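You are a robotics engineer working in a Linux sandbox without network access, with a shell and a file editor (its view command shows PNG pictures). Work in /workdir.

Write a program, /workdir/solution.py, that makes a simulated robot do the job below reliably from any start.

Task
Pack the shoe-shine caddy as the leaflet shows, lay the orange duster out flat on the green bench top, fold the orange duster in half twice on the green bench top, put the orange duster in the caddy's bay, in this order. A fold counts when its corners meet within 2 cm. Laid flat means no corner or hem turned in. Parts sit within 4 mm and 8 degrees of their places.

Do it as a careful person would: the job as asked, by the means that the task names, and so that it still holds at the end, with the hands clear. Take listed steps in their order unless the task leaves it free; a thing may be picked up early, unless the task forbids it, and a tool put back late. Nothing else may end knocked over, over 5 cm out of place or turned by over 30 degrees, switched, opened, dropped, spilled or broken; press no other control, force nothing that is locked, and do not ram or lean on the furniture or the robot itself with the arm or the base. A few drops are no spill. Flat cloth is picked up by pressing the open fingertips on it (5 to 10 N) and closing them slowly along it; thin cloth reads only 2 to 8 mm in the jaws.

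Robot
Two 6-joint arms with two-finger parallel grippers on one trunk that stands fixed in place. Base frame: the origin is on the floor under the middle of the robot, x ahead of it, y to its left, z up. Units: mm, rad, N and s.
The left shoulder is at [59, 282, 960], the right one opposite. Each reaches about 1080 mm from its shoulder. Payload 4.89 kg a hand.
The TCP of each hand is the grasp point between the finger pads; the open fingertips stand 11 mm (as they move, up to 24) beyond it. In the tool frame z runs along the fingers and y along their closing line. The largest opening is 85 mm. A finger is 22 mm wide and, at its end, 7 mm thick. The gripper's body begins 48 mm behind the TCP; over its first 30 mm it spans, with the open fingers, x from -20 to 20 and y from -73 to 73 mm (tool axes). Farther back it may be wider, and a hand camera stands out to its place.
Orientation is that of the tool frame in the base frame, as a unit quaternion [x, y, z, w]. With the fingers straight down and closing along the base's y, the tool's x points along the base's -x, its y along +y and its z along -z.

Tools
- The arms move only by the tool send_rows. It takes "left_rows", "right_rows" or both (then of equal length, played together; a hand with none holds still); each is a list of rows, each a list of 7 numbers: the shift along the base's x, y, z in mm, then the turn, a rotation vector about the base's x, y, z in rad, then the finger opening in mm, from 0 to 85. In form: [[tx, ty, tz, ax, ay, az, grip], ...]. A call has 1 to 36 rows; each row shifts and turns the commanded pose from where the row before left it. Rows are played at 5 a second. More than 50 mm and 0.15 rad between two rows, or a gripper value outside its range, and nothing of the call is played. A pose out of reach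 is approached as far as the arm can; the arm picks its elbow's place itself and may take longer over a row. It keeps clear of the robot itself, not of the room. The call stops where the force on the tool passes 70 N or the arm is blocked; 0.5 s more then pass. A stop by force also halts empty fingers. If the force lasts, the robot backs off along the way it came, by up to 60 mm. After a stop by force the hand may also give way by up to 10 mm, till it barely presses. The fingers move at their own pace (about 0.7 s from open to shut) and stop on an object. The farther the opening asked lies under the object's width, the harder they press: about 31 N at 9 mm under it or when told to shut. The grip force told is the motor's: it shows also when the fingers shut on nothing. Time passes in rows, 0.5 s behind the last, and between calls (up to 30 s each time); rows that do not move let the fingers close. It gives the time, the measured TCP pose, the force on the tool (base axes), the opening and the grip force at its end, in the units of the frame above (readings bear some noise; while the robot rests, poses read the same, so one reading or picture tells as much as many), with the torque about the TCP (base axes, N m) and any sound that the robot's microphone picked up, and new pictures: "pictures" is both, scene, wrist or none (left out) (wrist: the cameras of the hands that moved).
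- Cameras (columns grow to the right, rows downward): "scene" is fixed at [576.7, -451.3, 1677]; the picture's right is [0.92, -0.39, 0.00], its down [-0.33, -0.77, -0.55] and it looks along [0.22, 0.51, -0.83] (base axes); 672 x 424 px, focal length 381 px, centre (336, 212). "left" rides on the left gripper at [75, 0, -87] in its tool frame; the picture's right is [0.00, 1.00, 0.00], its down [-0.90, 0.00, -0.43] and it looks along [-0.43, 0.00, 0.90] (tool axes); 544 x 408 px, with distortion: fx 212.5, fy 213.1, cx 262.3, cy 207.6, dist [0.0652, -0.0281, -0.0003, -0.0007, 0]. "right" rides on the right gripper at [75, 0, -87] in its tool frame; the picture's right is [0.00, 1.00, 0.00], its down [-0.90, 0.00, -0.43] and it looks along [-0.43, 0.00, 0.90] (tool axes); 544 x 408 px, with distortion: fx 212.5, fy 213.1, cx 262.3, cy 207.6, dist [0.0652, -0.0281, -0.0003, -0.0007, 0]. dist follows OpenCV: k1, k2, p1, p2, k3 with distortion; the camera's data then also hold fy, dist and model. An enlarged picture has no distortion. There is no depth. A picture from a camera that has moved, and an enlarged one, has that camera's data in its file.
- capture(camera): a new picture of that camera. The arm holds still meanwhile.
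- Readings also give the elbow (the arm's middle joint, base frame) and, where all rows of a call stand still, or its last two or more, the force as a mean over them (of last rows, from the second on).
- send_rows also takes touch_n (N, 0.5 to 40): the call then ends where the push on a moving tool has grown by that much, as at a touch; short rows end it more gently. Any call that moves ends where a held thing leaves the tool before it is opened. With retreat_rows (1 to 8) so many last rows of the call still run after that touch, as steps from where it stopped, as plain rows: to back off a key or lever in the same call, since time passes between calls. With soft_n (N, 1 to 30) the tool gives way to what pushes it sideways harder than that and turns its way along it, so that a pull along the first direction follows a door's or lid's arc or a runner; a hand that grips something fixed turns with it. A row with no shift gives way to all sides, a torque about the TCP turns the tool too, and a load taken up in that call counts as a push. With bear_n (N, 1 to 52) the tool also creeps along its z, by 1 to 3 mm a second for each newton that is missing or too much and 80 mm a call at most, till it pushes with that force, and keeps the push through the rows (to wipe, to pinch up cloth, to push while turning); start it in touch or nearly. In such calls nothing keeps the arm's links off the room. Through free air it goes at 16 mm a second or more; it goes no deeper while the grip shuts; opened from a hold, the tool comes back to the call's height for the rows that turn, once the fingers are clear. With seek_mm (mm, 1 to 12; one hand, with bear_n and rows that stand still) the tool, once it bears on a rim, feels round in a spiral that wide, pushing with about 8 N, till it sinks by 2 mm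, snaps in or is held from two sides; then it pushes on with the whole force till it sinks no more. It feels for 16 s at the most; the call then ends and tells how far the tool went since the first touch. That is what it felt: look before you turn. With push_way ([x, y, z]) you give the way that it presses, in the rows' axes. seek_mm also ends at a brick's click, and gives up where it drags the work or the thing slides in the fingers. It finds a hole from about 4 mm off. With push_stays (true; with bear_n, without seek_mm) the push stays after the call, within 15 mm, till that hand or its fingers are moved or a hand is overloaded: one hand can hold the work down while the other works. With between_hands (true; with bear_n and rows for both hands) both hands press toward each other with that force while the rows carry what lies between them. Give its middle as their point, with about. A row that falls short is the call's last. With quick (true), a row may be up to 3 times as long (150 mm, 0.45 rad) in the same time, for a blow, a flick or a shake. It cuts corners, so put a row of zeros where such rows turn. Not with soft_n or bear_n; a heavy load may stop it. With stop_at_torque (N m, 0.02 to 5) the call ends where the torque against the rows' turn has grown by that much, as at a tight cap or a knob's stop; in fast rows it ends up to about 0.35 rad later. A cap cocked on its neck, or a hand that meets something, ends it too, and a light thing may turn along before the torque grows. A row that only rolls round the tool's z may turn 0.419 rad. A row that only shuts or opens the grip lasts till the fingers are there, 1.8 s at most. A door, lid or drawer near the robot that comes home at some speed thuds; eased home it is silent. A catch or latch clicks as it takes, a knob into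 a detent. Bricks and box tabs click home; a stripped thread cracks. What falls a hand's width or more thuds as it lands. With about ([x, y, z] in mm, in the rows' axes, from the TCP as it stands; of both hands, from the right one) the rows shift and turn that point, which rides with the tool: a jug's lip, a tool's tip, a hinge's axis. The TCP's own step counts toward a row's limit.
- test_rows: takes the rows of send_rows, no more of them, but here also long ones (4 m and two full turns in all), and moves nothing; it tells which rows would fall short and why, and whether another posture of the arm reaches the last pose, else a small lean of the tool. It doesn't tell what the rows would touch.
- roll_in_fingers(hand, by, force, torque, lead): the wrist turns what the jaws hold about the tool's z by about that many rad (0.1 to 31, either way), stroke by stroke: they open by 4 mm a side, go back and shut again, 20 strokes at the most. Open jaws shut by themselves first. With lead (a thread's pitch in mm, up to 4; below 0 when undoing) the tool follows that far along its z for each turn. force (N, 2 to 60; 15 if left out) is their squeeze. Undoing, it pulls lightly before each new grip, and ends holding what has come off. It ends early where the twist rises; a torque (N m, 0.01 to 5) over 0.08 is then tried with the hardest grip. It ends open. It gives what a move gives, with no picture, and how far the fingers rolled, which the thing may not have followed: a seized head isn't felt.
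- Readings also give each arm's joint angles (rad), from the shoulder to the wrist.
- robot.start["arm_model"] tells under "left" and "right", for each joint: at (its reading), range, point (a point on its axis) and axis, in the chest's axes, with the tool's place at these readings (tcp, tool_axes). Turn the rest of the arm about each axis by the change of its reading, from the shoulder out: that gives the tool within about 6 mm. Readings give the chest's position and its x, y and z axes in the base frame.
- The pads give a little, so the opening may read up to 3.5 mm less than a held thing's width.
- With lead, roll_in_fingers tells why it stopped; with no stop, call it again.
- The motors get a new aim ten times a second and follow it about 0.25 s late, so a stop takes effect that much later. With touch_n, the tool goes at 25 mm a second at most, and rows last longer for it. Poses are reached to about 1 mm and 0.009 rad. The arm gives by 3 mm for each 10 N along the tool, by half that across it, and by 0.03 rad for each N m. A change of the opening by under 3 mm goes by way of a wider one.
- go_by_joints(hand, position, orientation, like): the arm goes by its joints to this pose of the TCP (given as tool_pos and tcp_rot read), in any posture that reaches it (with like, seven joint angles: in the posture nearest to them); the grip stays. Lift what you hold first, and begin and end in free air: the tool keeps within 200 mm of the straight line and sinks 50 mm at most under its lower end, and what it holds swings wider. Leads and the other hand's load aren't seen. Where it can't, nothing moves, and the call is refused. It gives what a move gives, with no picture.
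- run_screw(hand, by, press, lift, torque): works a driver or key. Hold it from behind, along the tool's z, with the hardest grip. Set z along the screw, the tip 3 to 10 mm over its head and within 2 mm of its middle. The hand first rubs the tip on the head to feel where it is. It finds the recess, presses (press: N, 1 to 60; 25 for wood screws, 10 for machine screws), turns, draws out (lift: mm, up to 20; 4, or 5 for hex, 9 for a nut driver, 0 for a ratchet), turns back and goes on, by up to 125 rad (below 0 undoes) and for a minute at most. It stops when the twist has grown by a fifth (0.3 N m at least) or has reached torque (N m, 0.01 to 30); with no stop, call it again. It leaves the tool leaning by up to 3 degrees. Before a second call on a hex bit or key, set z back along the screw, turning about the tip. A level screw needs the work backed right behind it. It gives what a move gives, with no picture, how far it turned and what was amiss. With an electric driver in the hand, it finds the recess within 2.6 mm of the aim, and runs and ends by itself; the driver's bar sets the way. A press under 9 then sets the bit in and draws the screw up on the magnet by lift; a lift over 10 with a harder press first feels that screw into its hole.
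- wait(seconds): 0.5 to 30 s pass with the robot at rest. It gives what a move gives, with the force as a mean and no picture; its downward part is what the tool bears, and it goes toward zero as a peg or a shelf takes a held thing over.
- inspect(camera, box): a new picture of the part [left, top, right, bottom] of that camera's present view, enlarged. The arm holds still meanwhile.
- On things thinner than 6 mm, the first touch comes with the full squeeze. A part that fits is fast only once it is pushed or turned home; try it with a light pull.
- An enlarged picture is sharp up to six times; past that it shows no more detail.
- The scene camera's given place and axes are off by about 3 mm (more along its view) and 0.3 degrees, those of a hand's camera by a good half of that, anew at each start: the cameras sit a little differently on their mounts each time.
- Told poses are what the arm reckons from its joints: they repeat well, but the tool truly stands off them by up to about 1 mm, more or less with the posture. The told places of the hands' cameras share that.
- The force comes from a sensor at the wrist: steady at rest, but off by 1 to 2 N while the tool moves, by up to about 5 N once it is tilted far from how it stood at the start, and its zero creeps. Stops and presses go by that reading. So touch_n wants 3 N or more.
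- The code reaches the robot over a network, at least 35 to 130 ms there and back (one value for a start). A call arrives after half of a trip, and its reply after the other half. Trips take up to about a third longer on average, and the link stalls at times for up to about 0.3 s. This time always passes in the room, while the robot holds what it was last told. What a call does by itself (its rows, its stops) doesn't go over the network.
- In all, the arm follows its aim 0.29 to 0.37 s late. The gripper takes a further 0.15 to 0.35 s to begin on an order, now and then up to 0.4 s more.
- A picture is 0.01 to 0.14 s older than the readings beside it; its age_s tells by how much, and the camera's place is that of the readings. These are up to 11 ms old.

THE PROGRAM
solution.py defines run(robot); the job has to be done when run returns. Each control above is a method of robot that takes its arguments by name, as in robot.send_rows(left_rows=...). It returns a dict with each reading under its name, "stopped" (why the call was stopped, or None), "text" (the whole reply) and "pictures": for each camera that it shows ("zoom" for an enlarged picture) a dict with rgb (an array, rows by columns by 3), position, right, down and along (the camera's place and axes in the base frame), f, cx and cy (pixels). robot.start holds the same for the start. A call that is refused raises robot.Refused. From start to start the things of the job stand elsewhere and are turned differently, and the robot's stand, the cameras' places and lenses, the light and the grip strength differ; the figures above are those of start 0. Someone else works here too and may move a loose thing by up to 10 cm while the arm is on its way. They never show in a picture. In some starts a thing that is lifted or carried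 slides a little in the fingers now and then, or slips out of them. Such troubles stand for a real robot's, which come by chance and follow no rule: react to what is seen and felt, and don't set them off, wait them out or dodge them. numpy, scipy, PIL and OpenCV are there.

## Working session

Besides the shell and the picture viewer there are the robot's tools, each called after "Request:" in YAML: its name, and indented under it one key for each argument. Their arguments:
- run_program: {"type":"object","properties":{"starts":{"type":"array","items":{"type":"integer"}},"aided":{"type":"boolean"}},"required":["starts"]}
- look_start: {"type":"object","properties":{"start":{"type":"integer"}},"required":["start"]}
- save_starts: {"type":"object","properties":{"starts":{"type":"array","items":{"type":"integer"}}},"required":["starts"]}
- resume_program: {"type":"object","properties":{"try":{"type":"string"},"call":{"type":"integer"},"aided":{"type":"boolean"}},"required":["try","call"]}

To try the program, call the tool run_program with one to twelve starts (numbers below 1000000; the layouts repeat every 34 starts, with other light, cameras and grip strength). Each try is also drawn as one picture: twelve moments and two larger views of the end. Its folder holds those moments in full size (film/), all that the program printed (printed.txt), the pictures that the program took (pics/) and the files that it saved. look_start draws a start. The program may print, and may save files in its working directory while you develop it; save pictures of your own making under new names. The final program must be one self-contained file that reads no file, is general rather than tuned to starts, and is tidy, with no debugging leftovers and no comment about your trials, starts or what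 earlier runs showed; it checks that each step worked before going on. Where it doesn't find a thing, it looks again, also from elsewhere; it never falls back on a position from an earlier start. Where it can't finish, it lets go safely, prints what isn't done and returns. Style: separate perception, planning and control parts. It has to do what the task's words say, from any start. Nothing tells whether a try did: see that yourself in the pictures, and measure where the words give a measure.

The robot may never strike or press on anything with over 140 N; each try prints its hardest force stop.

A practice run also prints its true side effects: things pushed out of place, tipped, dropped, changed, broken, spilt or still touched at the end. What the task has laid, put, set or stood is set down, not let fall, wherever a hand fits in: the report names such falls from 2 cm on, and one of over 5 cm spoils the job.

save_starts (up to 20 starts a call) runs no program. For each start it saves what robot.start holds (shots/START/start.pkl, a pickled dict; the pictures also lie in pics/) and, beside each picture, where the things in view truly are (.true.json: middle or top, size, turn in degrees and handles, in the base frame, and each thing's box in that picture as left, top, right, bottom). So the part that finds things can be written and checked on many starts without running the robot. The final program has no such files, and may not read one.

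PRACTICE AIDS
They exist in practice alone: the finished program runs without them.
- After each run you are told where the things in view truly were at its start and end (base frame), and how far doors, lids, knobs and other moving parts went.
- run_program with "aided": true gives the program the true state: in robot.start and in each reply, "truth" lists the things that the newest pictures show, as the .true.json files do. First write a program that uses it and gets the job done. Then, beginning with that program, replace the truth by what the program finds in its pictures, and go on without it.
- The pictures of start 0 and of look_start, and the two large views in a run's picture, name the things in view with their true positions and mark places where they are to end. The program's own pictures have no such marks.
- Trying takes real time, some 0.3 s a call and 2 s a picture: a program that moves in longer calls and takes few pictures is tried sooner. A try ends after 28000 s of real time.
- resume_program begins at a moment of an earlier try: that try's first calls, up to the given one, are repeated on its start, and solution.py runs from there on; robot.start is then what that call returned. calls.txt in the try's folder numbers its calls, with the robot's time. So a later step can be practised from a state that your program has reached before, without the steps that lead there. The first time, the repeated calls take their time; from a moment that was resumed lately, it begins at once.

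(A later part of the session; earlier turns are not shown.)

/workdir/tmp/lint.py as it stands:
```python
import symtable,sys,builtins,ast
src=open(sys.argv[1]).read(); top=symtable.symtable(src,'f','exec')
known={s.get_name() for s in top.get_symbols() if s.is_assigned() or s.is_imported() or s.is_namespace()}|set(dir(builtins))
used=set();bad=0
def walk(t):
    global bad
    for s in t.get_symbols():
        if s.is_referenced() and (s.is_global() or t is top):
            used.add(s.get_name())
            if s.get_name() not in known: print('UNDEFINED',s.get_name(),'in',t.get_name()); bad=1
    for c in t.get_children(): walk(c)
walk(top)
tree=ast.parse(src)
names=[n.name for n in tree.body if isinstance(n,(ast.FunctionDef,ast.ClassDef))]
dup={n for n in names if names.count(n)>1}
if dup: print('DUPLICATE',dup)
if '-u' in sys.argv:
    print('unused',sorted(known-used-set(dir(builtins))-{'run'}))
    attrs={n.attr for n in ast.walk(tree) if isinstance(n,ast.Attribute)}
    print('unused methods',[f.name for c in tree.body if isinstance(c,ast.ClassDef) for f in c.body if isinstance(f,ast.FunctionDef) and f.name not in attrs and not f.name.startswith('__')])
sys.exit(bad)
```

View /workdir/tmp/a.png

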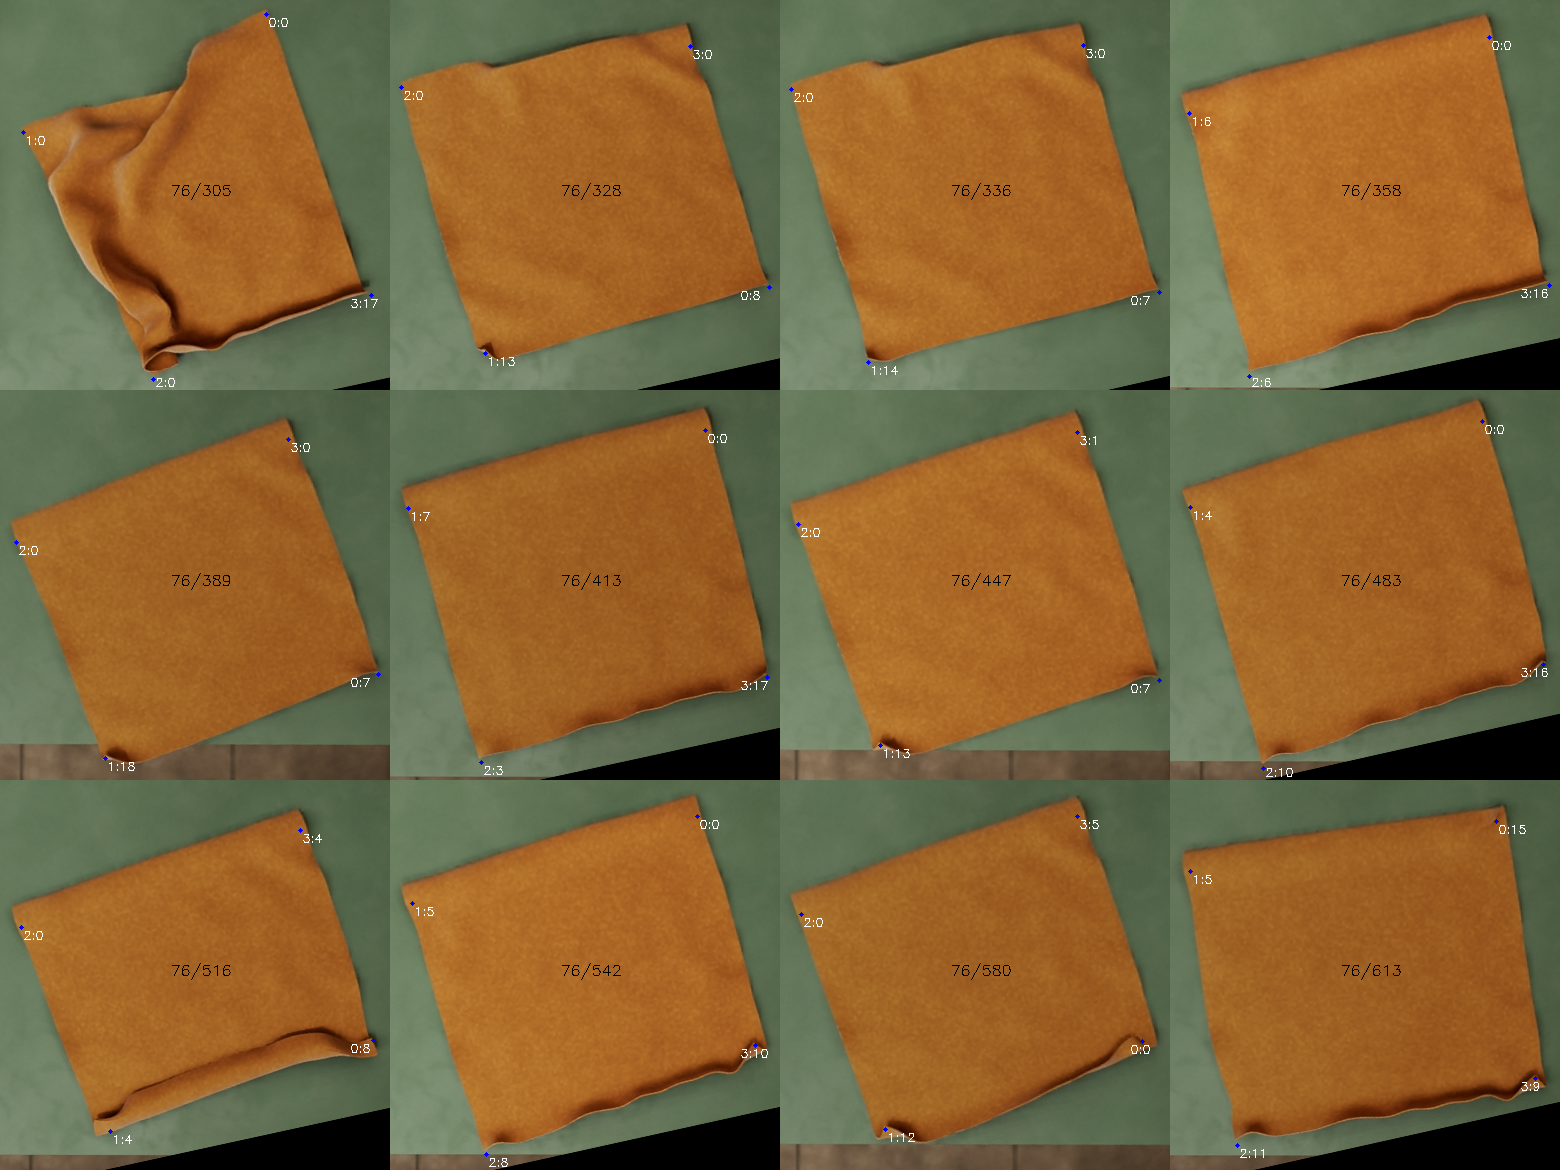

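```bash
cd /workdir/runs; for r in $(ls -d 0[2-8]*_start* | cut -d_ -f1 | uniq); do d=$(ls -d ${r}_start* | head -1); n=$(ls -d ${r}_start* | wc -l); echo "$r n=$n $(grep -h -A1 'def plan_stow' $d/solution.py | tail -1 | cut -c8-110) | $(grep -h '^STOW =' $d/solution.py| cut -c13-110) | $(grep -h 'DRAW = ' $d/solution.py | cut -c12-90)"; done | awk '{k=$0; sub(/^[0-9]+ n=[0-9]+/,"",k); if(k!=p) print; else printf "  (%s %s)\n",$1,$2; p=k}' | tr -d '\n' | sed 's/\(0[0-9][0-9] n=[0-9]* [A-Za-z|]\)/\n\1/g'; echo; grep -H "VARIANT\|STOWED\|DOWN" 0[6-8]*_start*/dev.txt | cut -c1-170 | tail -75
```

```text
020 n=1  |  |   (021 n=1)
022 n=8 Take the folded duster by the side of its last fold, which lies toward spine_way, into the bay.""" | opening=50.0, outside=8.0, force=10.0) | ((135, 232), (55, 137), (-35, 52), (-100, 14))  (023 n=8)
024 n=8 Take the folded duster by the side of its last fold, which lies toward spine_way, into the bay.""" | opening=50.0, outside=8.0, force=10.0) |   (025 n=1)  (026 n=1)  (027 n=1)  (028 n=1)  (029 n=1)  (030 n=1)  (031 n=1)  (032 n=1)  (033 n=1)  (034 n=1)  (035 n=1)  (036 n=1)  (037 n=1)  (038 n=1)  (039 n=1)  (040 n=1)  (041 n=1)  (042 n=1)  (043 n=1)  (044 n=1)  (045 n=1)  (046 n=1)  (047 n=1)  (048 n=1)  (049 n=1)
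050 n=1 Take the folded duster by its side that lies toward `outward`, and draw it out in the bay.""" | opening=62.0, outside=6.0, force=14.0, step=4.0) |   (051 n=1)  (052 n=1)  (053 n=1)  (054 n=1)  (055 n=1)  (056 n=1)  (057 n=1)
058 n=1 Carry the folded duster to the bay by a pinch, and draw it out there, square to the walls.""" | slant=0.7, beyond=0.0) |   (059 n=1)  (060 n=1)  (061 n=1)
062 n=12 Carry the folded duster to the bay by a pinch, and draw it out there, square to the walls.""" | slant=0.7, beyond=0.0) | ((175, 285), (95, 215), (15, 130), (-65, 55), (-125, 14))
063 n=1 Pinch the folded duster where its four corners meet, on the side `loose`, carry it to the bay | slant=0.7, opening=50.0, outside=6.0, force=12.0, step=3.0) | ((175, 285), (95, 215), (15, 130), (-65, 55), (-125, 14))  (064 n=12)  (065 n=12)
066 n=12 Pinch the folded duster where its four corners meet, on the side `loose`, carry it to the bay | slant=0.7, opening=50.0, outside=6.0, force=12.0, step=3.0, corner=True) | ((185, 285), (110, 215), (30, 130), (-50, 55), (-110, 14))  (067 n=12)
068 n=1 Pinch the folded duster at the corner where the first fold's spine ends, which holds all its layers | slant=1.1, opening=50.0, outside=6.0, force=12.0, step=3.0, corner=(1, 1), end=9.0) | ((185, 285), (110, 215), (30, 130), (-50, 55), (-110, 14))  (069 n=1)  (070 n=1)  (071 n=1)  (072 n=1)  (073 n=1)
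074 n=1 Pinch the folded duster where its four corners meet, on the side `loose`, carry it to the bay and draw  | slant=1.0, opening=50.0, outside=6.0, force=12.0, step=3.0, flip=-1, end=12.0, pitch=0.7, short=0. | ((185, 285), (110, 215), (30, 130), (-50, 55), (-110, 14))  (075 n=1)  (076 n=1)  (077 n=1)
078 n=1 Pinch the folded duster where its four corners meet, on the side `loose`, carry it to the bay and draw  | slant=0.9, opening=50.0, outside=6.0, force=12.0, step=3.0, flip=1, end=35.0, pitch=0.0, short=0.0 | ((185, 285), (110, 215), (30, 130), (-50, 55), (-110, 14))  (079 n=1)  (080 n=1)  (081 n=1)
082 n=1 Pinch the folded duster where its four corners meet, on the side `loose`, carry it to the bay and draw  | slant=0.9, opening=50.0, outside=6.0, force=12.0, step=3.0, end=35.0, pitch=0.0) | ((185, 285), (110, 215), (30, 130), (-50, 55), (-110, 14))  (083 n=1)  (084 n=1)  (085 n=1)  (086 n=1)  (087 n=1)  (088 n=1)
089 n=12 Pinch the folded duster where its four corners meet, on the side `loose`, carry it to the bay and draw  | slant=0.9, opening=62.0, outside=6.0, force=12.0, step=3.0, end=35.0) | ((185, 285), (110, 215), (30, 130), (-50, 55), (-110, 14))
060_start2/dev.txt:VARIANT dict(side='K',opening=58)
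060_start2/dev.txt:STOWED corner spread 56 [[-8, 23, 10], [20, 45, 11], [-12, -1, 13]]
061_start2/dev.txt:VARIANT dict(side='D',shift=35,opening=58)
061_start2/dev.txt:STOWED corner spread 31 [[11, 4, 7], [11, -2, 9], [9, -3, 29]]
064_start4/dev.txt:STOWED SPREAD 214 xy 214 [[8, 8, 0], [24, -20, 23], [-179, 47, 25]] wall -18 turn 8
067_start10/dev.txt:STOWED SPREAD 17 xy 13 [[-4, -7, 0], [-12, -6, 10], [-8, -4, 11]] wall -14 turn 2
067_start14/dev.txt:STOWED SPREAD 194 xy 194 [[-11, -2, 3], [122, 138, 12], [104, 151, 12]] wall -18 turn 0
067_start16/dev.txt:STOWED SPREAD 22 xy 21 [[-4, -3, 0], [0, 13, 0], [-3, -8, 7]] wall -16 turn 0
067_start16/dev.txt:STOWED SPREAD 30 xy 27 [[4, -5, 0], [3, 17, 0], [8, -10, 11]] wall -6 turn 3
067_start2/dev.txt:STOWED SPREAD 35 xy 35 [[-1, 4, 3], [12, -29, 4], [8, -13, 14]] wall -22 turn 0
067_start3/dev.txt:STOWED SPREAD 29 xy 20 [[-3, 8, 6], [14, 13, 17], [-2, 9, 27]] wall -2 turn -13
067_start4/dev.txt:STOWED SPREAD 28 xy 28 [[9, -4, 8], [8, 13, 13], [-4, -7, 14]] wall -28 turn -10
067_start7/dev.txt:STOWED SPREAD 30 xy 28 [[-14, 12, 0], [-13, 11, 3], [-9, -15, 10]] wall -14 turn 8
067_start7/dev.txt:STOWED SPREAD 35 xy 35 [[-14, 11, 0], [-15, 10, 3], [-6, -22, 4]] wall -10 turn 3
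068_start7/dev.txt:VARIANT dict(corner=(1,1))
068_start7/dev.txt:STOWED SPREAD 49 xy 48 [[-21, -30, 0], [-42, -9, 0], [-5, -38, 12]]
069_start10/dev.txt:VARIANT dict(corner=(1,1))
069_start10/dev.txt:STOWED SPREAD 20 xy 16 [[0, 8, 2], [4, -8, 13], [4, -4, 14]]
070_start7/dev.txt:VARIANT dict(corner=(1,-1),end=35.,slant=.9)
070_start7/dev.txt:STOWED SPREAD 27 xy 24 [[4, -12, 2], [-13, -3, 3], [-13, -21, 11]]
071_start10/dev.txt:VARIANT dict(corner=(1,-1),end=35.,slant=.9)
071_start10/dev.txt:STOWED SPREAD 16 xy 16 [[-11, -12, 0], [-5, -7, 0], [1, -12, 6]]
072_start7/dev.txt:VARIANT dict(corner=(1,-1),end=25.,slant=.9,opening=38.)
072_start7/dev.txt:STOWED SPREAD 191 xy 190 [[-3, -4, 1], [-1, -5, 3], [-190, 3, 20]]
073_start10/dev.txt:VARIANT dict(corner=(1,-1),end=25.,slant=.9,opening=38.)
073_start10/dev.txt:STOWED SPREAD 60 xy 54 [[42, -23, 16], [52, -15, 25], [51, -12, 28]]
074_start7/dev.txt:VARIANT dict(pitch=.7)
075_start10/dev.txt:VARIANT dict(pitch=.7)
076_start7/dev.txt:VARIANT dict(pitch=.3)
076_start7/dev.txt:STOWED SPREAD 49 xy 49 [[-38, 9, 1], [-49, 7, 2], [-31, 8, 5]] curl 0 short 20 z 5
076_start7/dev.txt:STOWED SPREAD 49 xy 49 [[-38, 8, 1], [-49, 7, 2], [-31, 8, 5]] curl 0 short 19 z 5
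076_start7/dev.txt:STOWED SPREAD 49 xy 49 [[-38, 9, 1], [-48, 7, 2], [-31, 9, 5]] curl 30 short 20 z 5
077_start10/dev.txt:VARIANT dict(pitch=.3)
077_start10/dev.txt:STOWED SPREAD 36 xy 36 [[18, -3, 0], [36, -2, 1], [30, -14, 7]] curl 0 short 30 z 5
077_start10/dev.txt:STOWED SPREAD 36 xy 36 [[18, -3, 0], [36, -2, 1], [30, -14, 7]] curl 0 short 31 z 5
077_start10/dev.txt:STOWED SPREAD 36 xy 36 [[18, -3, 0], [36, -2, 1], [30, -14, 7]] curl 0 short 30 z 5
078_start7/dev.txt:VARIANT dict(closed=1,end=20.,slant=1.0)
078_start7/dev.txt:STOWED SPREAD 93 xy 93 [[24, 59, 13], [30, -3, 18], [-15, 78, 28]] z 0
079_start10/dev.txt:VARIANT dict(closed=1,end=20.,slant=1.0)
079_start10/dev.txt:STOWED SPREAD 44 xy 44 [[14, 18, 0], [-6, -20, 4], [6, -10, 4]] z 0
080_start7/dev.txt:VARIANT dict(inplace=1)
080_start7/dev.txt:DOWN SPREAD 23 xy 20 [0, 0, 0] [4, -1, 2] [-2, 12, 0] [-9, -7, 10] w85.1
081_start10/dev.txt:VARIANT dict(inplace=1)
081_start10/dev.txt:DOWN SPREAD 10 xy 10 [0, 0, 0] [1, -4, 5] [-6, 0, 7] [3, -4, 7] w85.1
082_start7/dev.txt:VARIANT dict(pitch=.8)
082_start7/dev.txt:STOWED SPREAD 20 xy 19 [0, 0, 0] [7, -5, 2] [-7, 8, 4] [-11, -11, 9] w85.1
083_start10/dev.txt:VARIANT dict(pitch=.8)
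083_start10/dev.txt:STOWED SPREAD 31 xy 30 [0, 0, 0] [-18, -13, 3] [-24, -20, 3] [-12, -18, 5] w85.1
084_start10/dev.txt:VARIANT dict()
085_start7/dev.txt:VARIANT dict(pitch=.8,opening=62.)
085_start7/dev.txt:STOWED SPREAD 18 xy 16 [0, 0, 0] [10, -6, 8] [10, -4, 11] [3, -16, 8] w85.1
086_start10/dev.txt:VARIANT dict(pitch=.8,opening=62.)
086_start10/dev.txt:STOWED SPREAD 18 xy 16 [0, 0, 0] [0, -5, 2] [-1, -6, 9] [11, 5, 12] w84.8
087_start7/dev.txt:VARIANT dict(pitch=.8,opening=54.,force=22.,step=2.2)
087_start7/dev.txt:STOWED SPREAD 20 xy 16 [0, 0, 0] [10, -3, 14] [15, 6, 13] [5, 2, 18] w85.1
088_start10/dev.txt:VARIANT dict(pitch=.8,opening=54.,force=22.,step=2.2)
088_start10/dev.txt:STOWED SPREAD 20 xy 19 [0, 0, 0] [-2, -10, -4] [-15, -8, 6] [2, 1, 10] w85.1
```

```bash
cd /workdir; wc -l src/*.py exp/all.py exp/dev.py; cat mk.sh; ls runs | tail -15
```

```text
    19 src/a_head.py
   255 src/b_geom.py
   125 src/b_shapes.py
   150 src/c1_see.py
   259 src/c2_things.py
   204 src/c2_z_stray.py
   256 src/c3_cloth.py
    75 src/d_arm.py
   415 src/e_plan.py
   356 src/f_cloth_plan.py
   103 src/g_control.py
   189 src/h_work.py
   217 src/i_pack.py
   312 src/j_cloth.py
    17 src/z_main.py
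    82 exp/all.py
    34 exp/dev.py
  3068 total
#!/bin/bash
# mk.sh exp/file... : build an experiment as solution.py
cd /workdir; cat src/[a-y]*.py exp/dev.py "$@" > solution.py; python3 tmp/lint.py solution.py && echo built
089_start43
089_start5
089_start7
090_start68
090_start69
090_start70
090_start73
090_start75
090_start76
090_start80
090_start81
090_start83
090_start85
090_start86
090_start87
```

```bash
cd /workdir; cat src/j_cloth.py
```

```text
# ======================================================================================
# The job: the duster
# ======================================================================================

class ClothHands:
    """What the hands do with cloth: pinch, carry, release, wipe and pat."""

    def __init__(self, place):
        self.place, self.hands, self.arms = place, place.hands, place.arms
        self.misses = dict.fromkeys(HANDS, 0)  # pinches in a row that each hand has lost

    def press_down(self, openings, force, **options):
        for _ in range(3):
            self.hands.work_jaws({hand: [opening] * 4 for hand, opening in openings.items()},
                                 bear_n=force, push_way=DOWN, **options)
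            if min(self.hands.force(hand)[2] for hand in openings) > 0.6 * force:
                break

    def set_on(self, handling):
        """Bring the fingertips down on the cloth, and press."""
        hands, grips = self.hands, handling.grips
        openings = {hand: pinch.opening for hand, pinch in handling.pinches.items()}
        self.place.bring({hand: hover(self.arms[hand], grip) for hand, grip in grips.items()}, max(openings.values()))
        hands.move({hand: [grip.moved(25 * UP)] for hand, grip in grips.items()}, opening=openings)
        hands.move({hand: [grip.moved(3 * UP)] for hand, grip in grips.items()}, step=8, touch_n=10)
        self.press_down(openings, handling.force)

    def slide_jaws(self, handling, last, step):
        """Change the openings while pressing down. The inner fingertips stay where they are."""
        count = 1 + int(min(abs(pinch.opening - last) for pinch in handling.pinches.values()) / step)
        rows = {}
        for hand, pinch in handling.pinches.items():
            widths = np.linspace(pinch.opening, last, count)
            rows[hand] = np.array([[*pinch.inward * (a - b) / 2, fingertip(b) - fingertip(a),
                                    *left_of(pinch.inward) * (pinch.roll(a) - pinch.roll(b)), 0, b]
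                                   for a, b in zip(widths, widths[1:])])
        self.hands.send(rows, bear_n=handling.force, push_way=DOWN)

    def take(self, handling):
        """Press the open fingertips on the cloth and close them along it."""
        hands, grips = self.hands, handling.grips
        note("plan", None, handling)
        self.set_on(handling)
        self.slide_jaws(handling, 9.0, 3.3)
        hands.work_jaws({hand: [0] for hand in grips})
        for _ in range(3):
            if min(hands.squeeze(hand) for hand in grips) < 12:
                hands.send({hand: np.tile([0, 0, 0.4, 0, 0, 0, 0], (4, 1)) for hand in grips})
        note("pinched", None, handling)
        self.check_hold(grips)

    def stroke(self, handling):
        if handling:
            self.set_on(handling)
            self.slide_jaws(handling, STROKE["wide"], 6.0)
            self.draw_back(handling.grips)

    def stroke_on(self, rims, outward, z=CLOTH_Z):
        """Stroke out what the hands have just let go."""
        self.stroke(plan_strokes(self.arms, self.place.scene, rims, outward, {hand: self.hands.pose(hand) for hand in rims}, z))

    def stroke_out(self, rim, outward, depth, z=CLOTH_Z):
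        """Stroke out a flap that falls short of a point of the rim by so much."""
        for back in (0,) if depth < 27 else (min(2 * depth - 45, 35), 0):
            near = {hand: self.hands.pose(hand) for hand in HANDS}
            self.stroke(plan_stroke(self.arms, self.place.scene, rim - back * outward, outward, z, near))

    def check_hold(self, hands):
        empty = [hand for hand in hands if not self.hands.holds(hand)]
        for hand in empty:
            self.misses[hand] += 1
        if empty:
            raise Trouble("it is not in the jaws")

    def carry(self, paths, step=35):
        try:
            self.place.follow(paths, step=step, rest=2)
        finally:
            self.check_hold(paths)

    def draw_back(self, hands):
        """Draw the fingers back along themselves."""
        poses = {hand: self.hands.pose(hand) for hand in hands}
        self.hands.move({hand: [pose.moved(-50 * pose.rot[:, 2])] for hand, pose in poses.items()}, step=17)

    def release(self, hands):
        self.hands.work_jaws({hand: [27, 27] for hand in hands})
        self.draw_back(hands)

    def unpinch(self, handling):
        """Open the jaws as they were closed, so that the ruck between them lies down again, and lift them."""
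        hands, rows = self.hands, {}
        for hand, pinch in handling.pinches.items():
            inward = turn2(hands.pose(hand).yaw - handling.grips[hand].yaw) @ pinch.inward
            rows[hand] = np.array([[*-inward * pinch.opening / 8, 0, 0, 0, 0, share * pinch.opening]
                                   for share in (0.3, 0.55, 0.8, 1.05)])
        hands.send(rows)
        hands.move({hand: [hands.pose(hand).moved(30 * UP)] for hand in rows}, step=15)
        for hand in rows:
            self.place.rise(hand, 60)

    def let_go(self, site):
        """Set down whatever the jaws still hold, and lift the hands clear."""
        hands = self.hands
        if holding := [hand for hand in HANDS if hands.holds(hand)]:
            hand = max(holding, key=hands.width)
            hands.work_jaws({other(hand): [40, 40]})
            if hands.pose(hand).pos[2] > BENCH_Z + 70:
                self.place.rise(other(hand), 60)
                self.place.park(other(hand))
                hands.move({hand: plan_lowering(self.arms, self.place.scene, site, hand, hands.pose(hand))}, step=35, rest=2)
        hands.work_jaws({hand: [40, 40] for hand in HANDS})
        for hand in HANDS:
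            if hands.pose(hand).pos[2] < BENCH_Z + 100:
                self.place.rise(hand, 80)


class Folder:
    """Lays the duster flat, folds it twice and puts it in the bay."""

    ROUNDS, SPREADS = 5, 24

    def __init__(self, place):
        self.place, self.hands, self.scene, self.arms = place, place.hands, place.scene, place.arms
        self.cloth = ClothHands(place)
        self.expected = out_of(self.scene.caddy, (-30, 290, 0))[:2]
        self.site = None
        self.slack = 0.0  # a fold is judged less strictly each time that it has to be done over

    def look(self, thickness=2.0):
        """Find the duster, first where it should be."""
        spots = [self.expected] + [out_of(self.scene.caddy, (x, y, 0))[:2] for x, y in
                                   ((-30, 290), (-30, -290), (-60, 0), (-30, 560), (220, 400), (-30, -480), (220, -380))]
        for spot in spots:
            for distance in (420, 490):
                hand = self.place.nearer_hand(spot)
                aim = spot + 0.1 * distance * unit(self.arms[hand].base[:2] - spot)
                sights = self.place.look(hand, aim, distance) or self.place.look(other(hand), aim, distance)
                duster = find_duster(sights[0], self.scene, self.scene.floor_at(spot) + thickness) if sights else None
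                if duster is None:
                    break
                self.expected = spot = duster.middle
                if duster.whole or distance > 420:
                    note("seen", None, duster)
                    return duster
        raise Trouble("the duster is not to be seen")

    def recover(self, trouble):
        print(f"duster: {trouble}; looking again")
        self.cloth.let_go(self.site)

    def stretch(self, yaws, station):
        """Draw the hands apart till the cloth between them is taut; gives their span then."""
        hands, site = self.hands, self.site
        across = at(left_of(heading(site.yaw)), 0)

        def span():
            return (tip_of(hands.pose("left")) - tip_of(hands.pose("right"))) @ across

        def pull():
            return (hands.force("right") - hands.force("left")) @ across / 2

        slack = pull()
        for _ in range(6):
            paths = site.paths(self.arms, yaws, min(span() + 90, 375), [station])
            if span() > 370 or not paths_are_clear(self.arms, self.scene, paths, 0):
                break
            hands.move(paths, step=2.5, touch_n=3)
            hands.work_jaws({hand: [0, 0, 0] for hand in HANDS})
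            self.cloth.check_hold(HANDS)
            if pull() - slack > 1.5:
                return span() - (pull() - slack - 1.0) / 0.6
        return span()

    def spread(self, handling):
        site, cloth = self.site, self.cloth
        cloth.take(handling)
        cloth.carry({hand: path[:1 - len(site.DRAW)] for hand, path in handling.paths.items()})
        self.expected, cloth.misses = site.middle, dict.fromkeys(HANDS, 0)
        yaws = {hand: path[-1].yaw for hand, path in handling.paths.items()}
        span = self.stretch(yaws, site.DRAW[0])
        draws = (site.paths(self.arms, yaws, width, site.DRAW) for width in np.arange(span, 90, -20))
        planned = {hand: path[-len(site.DRAW):] for hand, path in handling.paths.items()}
        cloth.carry(next((paths for paths in draws if paths_are_clear(self.arms, self.scene, paths, 30)), planned))
        outward = -heading(site.yaw)
        rims = {hand: tip_of(self.hands.pose(hand))[:2] + 42 * outward for hand in HANDS}
        cloth.release(HANDS)
        if span > 200:
            cloth.stroke_on(rims, outward)

    def move_over(self, duster):
        """Take the duster up by some spot of its edge, and draw it out over the site."""
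        outline = duster.outline
        for tried, i in enumerate(self.place.chance.integers(len(outline), size=40)):
            inward = left_of(unit(outline[(i + 12) % len(outline)] - outline[i - 12]))
            edge = outline[i] + 1.5 * max(tried - 10, 0) * inward
            pinch = Pinch(edge, inward, 50.0, z=self.scene.floor_at(edge) + 2)
            if handling := plan_move(self.arms, self.scene, self.site, pinch):
                self.cloth.take(handling)
                self.cloth.carry(handling.paths)
                self.cloth.unpinch(handling)
                self.expected = self.site.middle
                return
        raise Trouble("it can't be taken up")

    def smooth_out(self, duster):
        """Stroke out the hems and corners that are turned in on top, as the near ones always are.
        What is tucked under comes on top when the duster is turned over."""
        for _ in range(2):
            flaws = [flaw for flaw in duster.flaws if flaw.depth > FLAT] if FLAT < duster.turned_in < 30 else []
            if not flaws or not all(flaw.way @ heading(self.site.yaw) < -0.3 or duster.flap_shows(flaw)
                                    for flaw in flaws if flaw.depth > max(flaw.depth for flaw in flaws) - 1):
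                break
            flaw = max(flaws, key=lambda flaw: flaw.depth - 4 * flaw.way @ heading(self.site.yaw))
            note("flaw", None, flaw, self.site)
            for rim, depth in flaw.spots:
                if depth > 0.7 * FLAT:
                    self.cloth.stroke_out(rim, flaw.way, depth)
            duster = self.look()
        return duster

    def flatten(self):
        """Spread and wipe the duster till it lies flat; gives the plan of its first fold."""
        best, stale = 0.0, 0
        for count in range(self.SPREADS):
            duster = self.look()
            self.site = self.site or next(find_sites(self.arms, self.scene, duster.middle), None)
            if self.site is None:
                raise Trouble("there is no room to lay the duster out")
            try:
                duster = self.smooth_out(duster)
                if duster.turned_in <= FLAT + max(count - 10, 0) / 2 and (fold := plan_first_fold(self.arms, self.scene, self.site, duster)):
                    return fold
                best, stale = (duster.share, 0) if duster.share > min(best + 0.03, 0.85) else (best, stale + 1)
                spreads = list(itertools.islice(plan_spreads(self.arms, self.scene, self.site, duster, self.cloth.misses), 2))
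                if spreads and stale < 4:
                    self.spread(spreads[-1 if stale == 2 else 0])
                else:
                    best = 0.0
                    self.move_over(duster)
            except Trouble as trouble:
                self.recover(trouble)
        raise Trouble("the duster does not lie flat")

    def neaten(self, way, length, thickness):
        """Stroke out what is turned back at the side that has just been folded a way, and check the fold."""
        for last in (False, False, False, True):
            duster = self.look(thickness)
            note("neaten", None, duster, way, length, self)
            if duster.misfit(length, DUSTER_SIDE / 2) > 25:
                break
            rims, outward = duster.lanes(way)
            curls = [duster.curl(rim, outward) for rim in rims]
            if max(curls) < (20 if last else 14):
                if duster.is_folded(length, self.slack):
                    return duster
                break
            for rim, curl in zip(rims, curls):
                if curl >= 14 and not last:
                    self.cloth.stroke_out(rim, outward, curl, BENCH_Z + thickness)
        raise Trouble("it is not folded neatly")

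    def fold_once(self, fold):
        self.cloth.take(fold)
        self.cloth.carry(fold.paths, step=25)
        self.cloth.release(HANDS)
        self.cloth.stroke_on({hand: pinch.edge + DUSTER_SIDE * pinch.inward for hand, pinch in fold.pinches.items()}, fold.way, CLOTH_Z + 1)
        self.expected = self.expected + DUSTER_SIDE / 4 * fold.way
        return self.neaten(fold.way, DUSTER_SIDE, 4)

    def fold_again(self, duster, spine):
        """Fold the halved duster across its spine; gives how it lies then, and the way that its end was turned."""
        fold = next(plan_second_folds(self.arms, self.scene, duster, spine), None)
        if fold is None:
            raise Trouble("the second fold is out of reach")
        self.cloth.take(fold)
        self.cloth.carry(fold.paths, step=25)
        note("laid", None, fold)
        self.cloth.release(fold.paths)
        note("turned", None, fold, spine)
        self.expected = self.expected + DUSTER_SIDE / 4 * fold.way
        return self.neaten(fold.way, DUSTER_SIDE / 2, 8), fold.way

    def stow(self, duster, way, spine):
        self.place.check_caddy(self.place.nearer_hand(self.scene.caddy[:2, 3]))
        handling = plan_stow(self.arms, self.scene, duster, way - spine)
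        if handling is None:
            raise Trouble("there is no way to the bay")
        self.cloth.take(handling)
        self.cloth.carry(handling.paths, step=25)
        note("laid", None, handling)
        self.cloth.unpinch(handling)
        self.expected = out_of(self.scene.caddy, at(BAY.middle, 0))[:2]
        duster = self.look(8)
        note("stowed", None, handling, duster, self, way, spine)
        if not duster.lies_in_bay(self.scene.caddy):
            raise Trouble("it does not lie folded in the bay")

    def finish(self):
        for _ in range(self.ROUNDS):
            fold = self.flatten()
            note("flat")
            try:
                self.stow(*self.fold_again(self.fold_once(fold), -fold.way), -fold.way)
                return
            except Trouble as trouble:
                self.recover(trouble)
                self.slack += 1.0
        raise Trouble("the duster is not folded in the bay")
```

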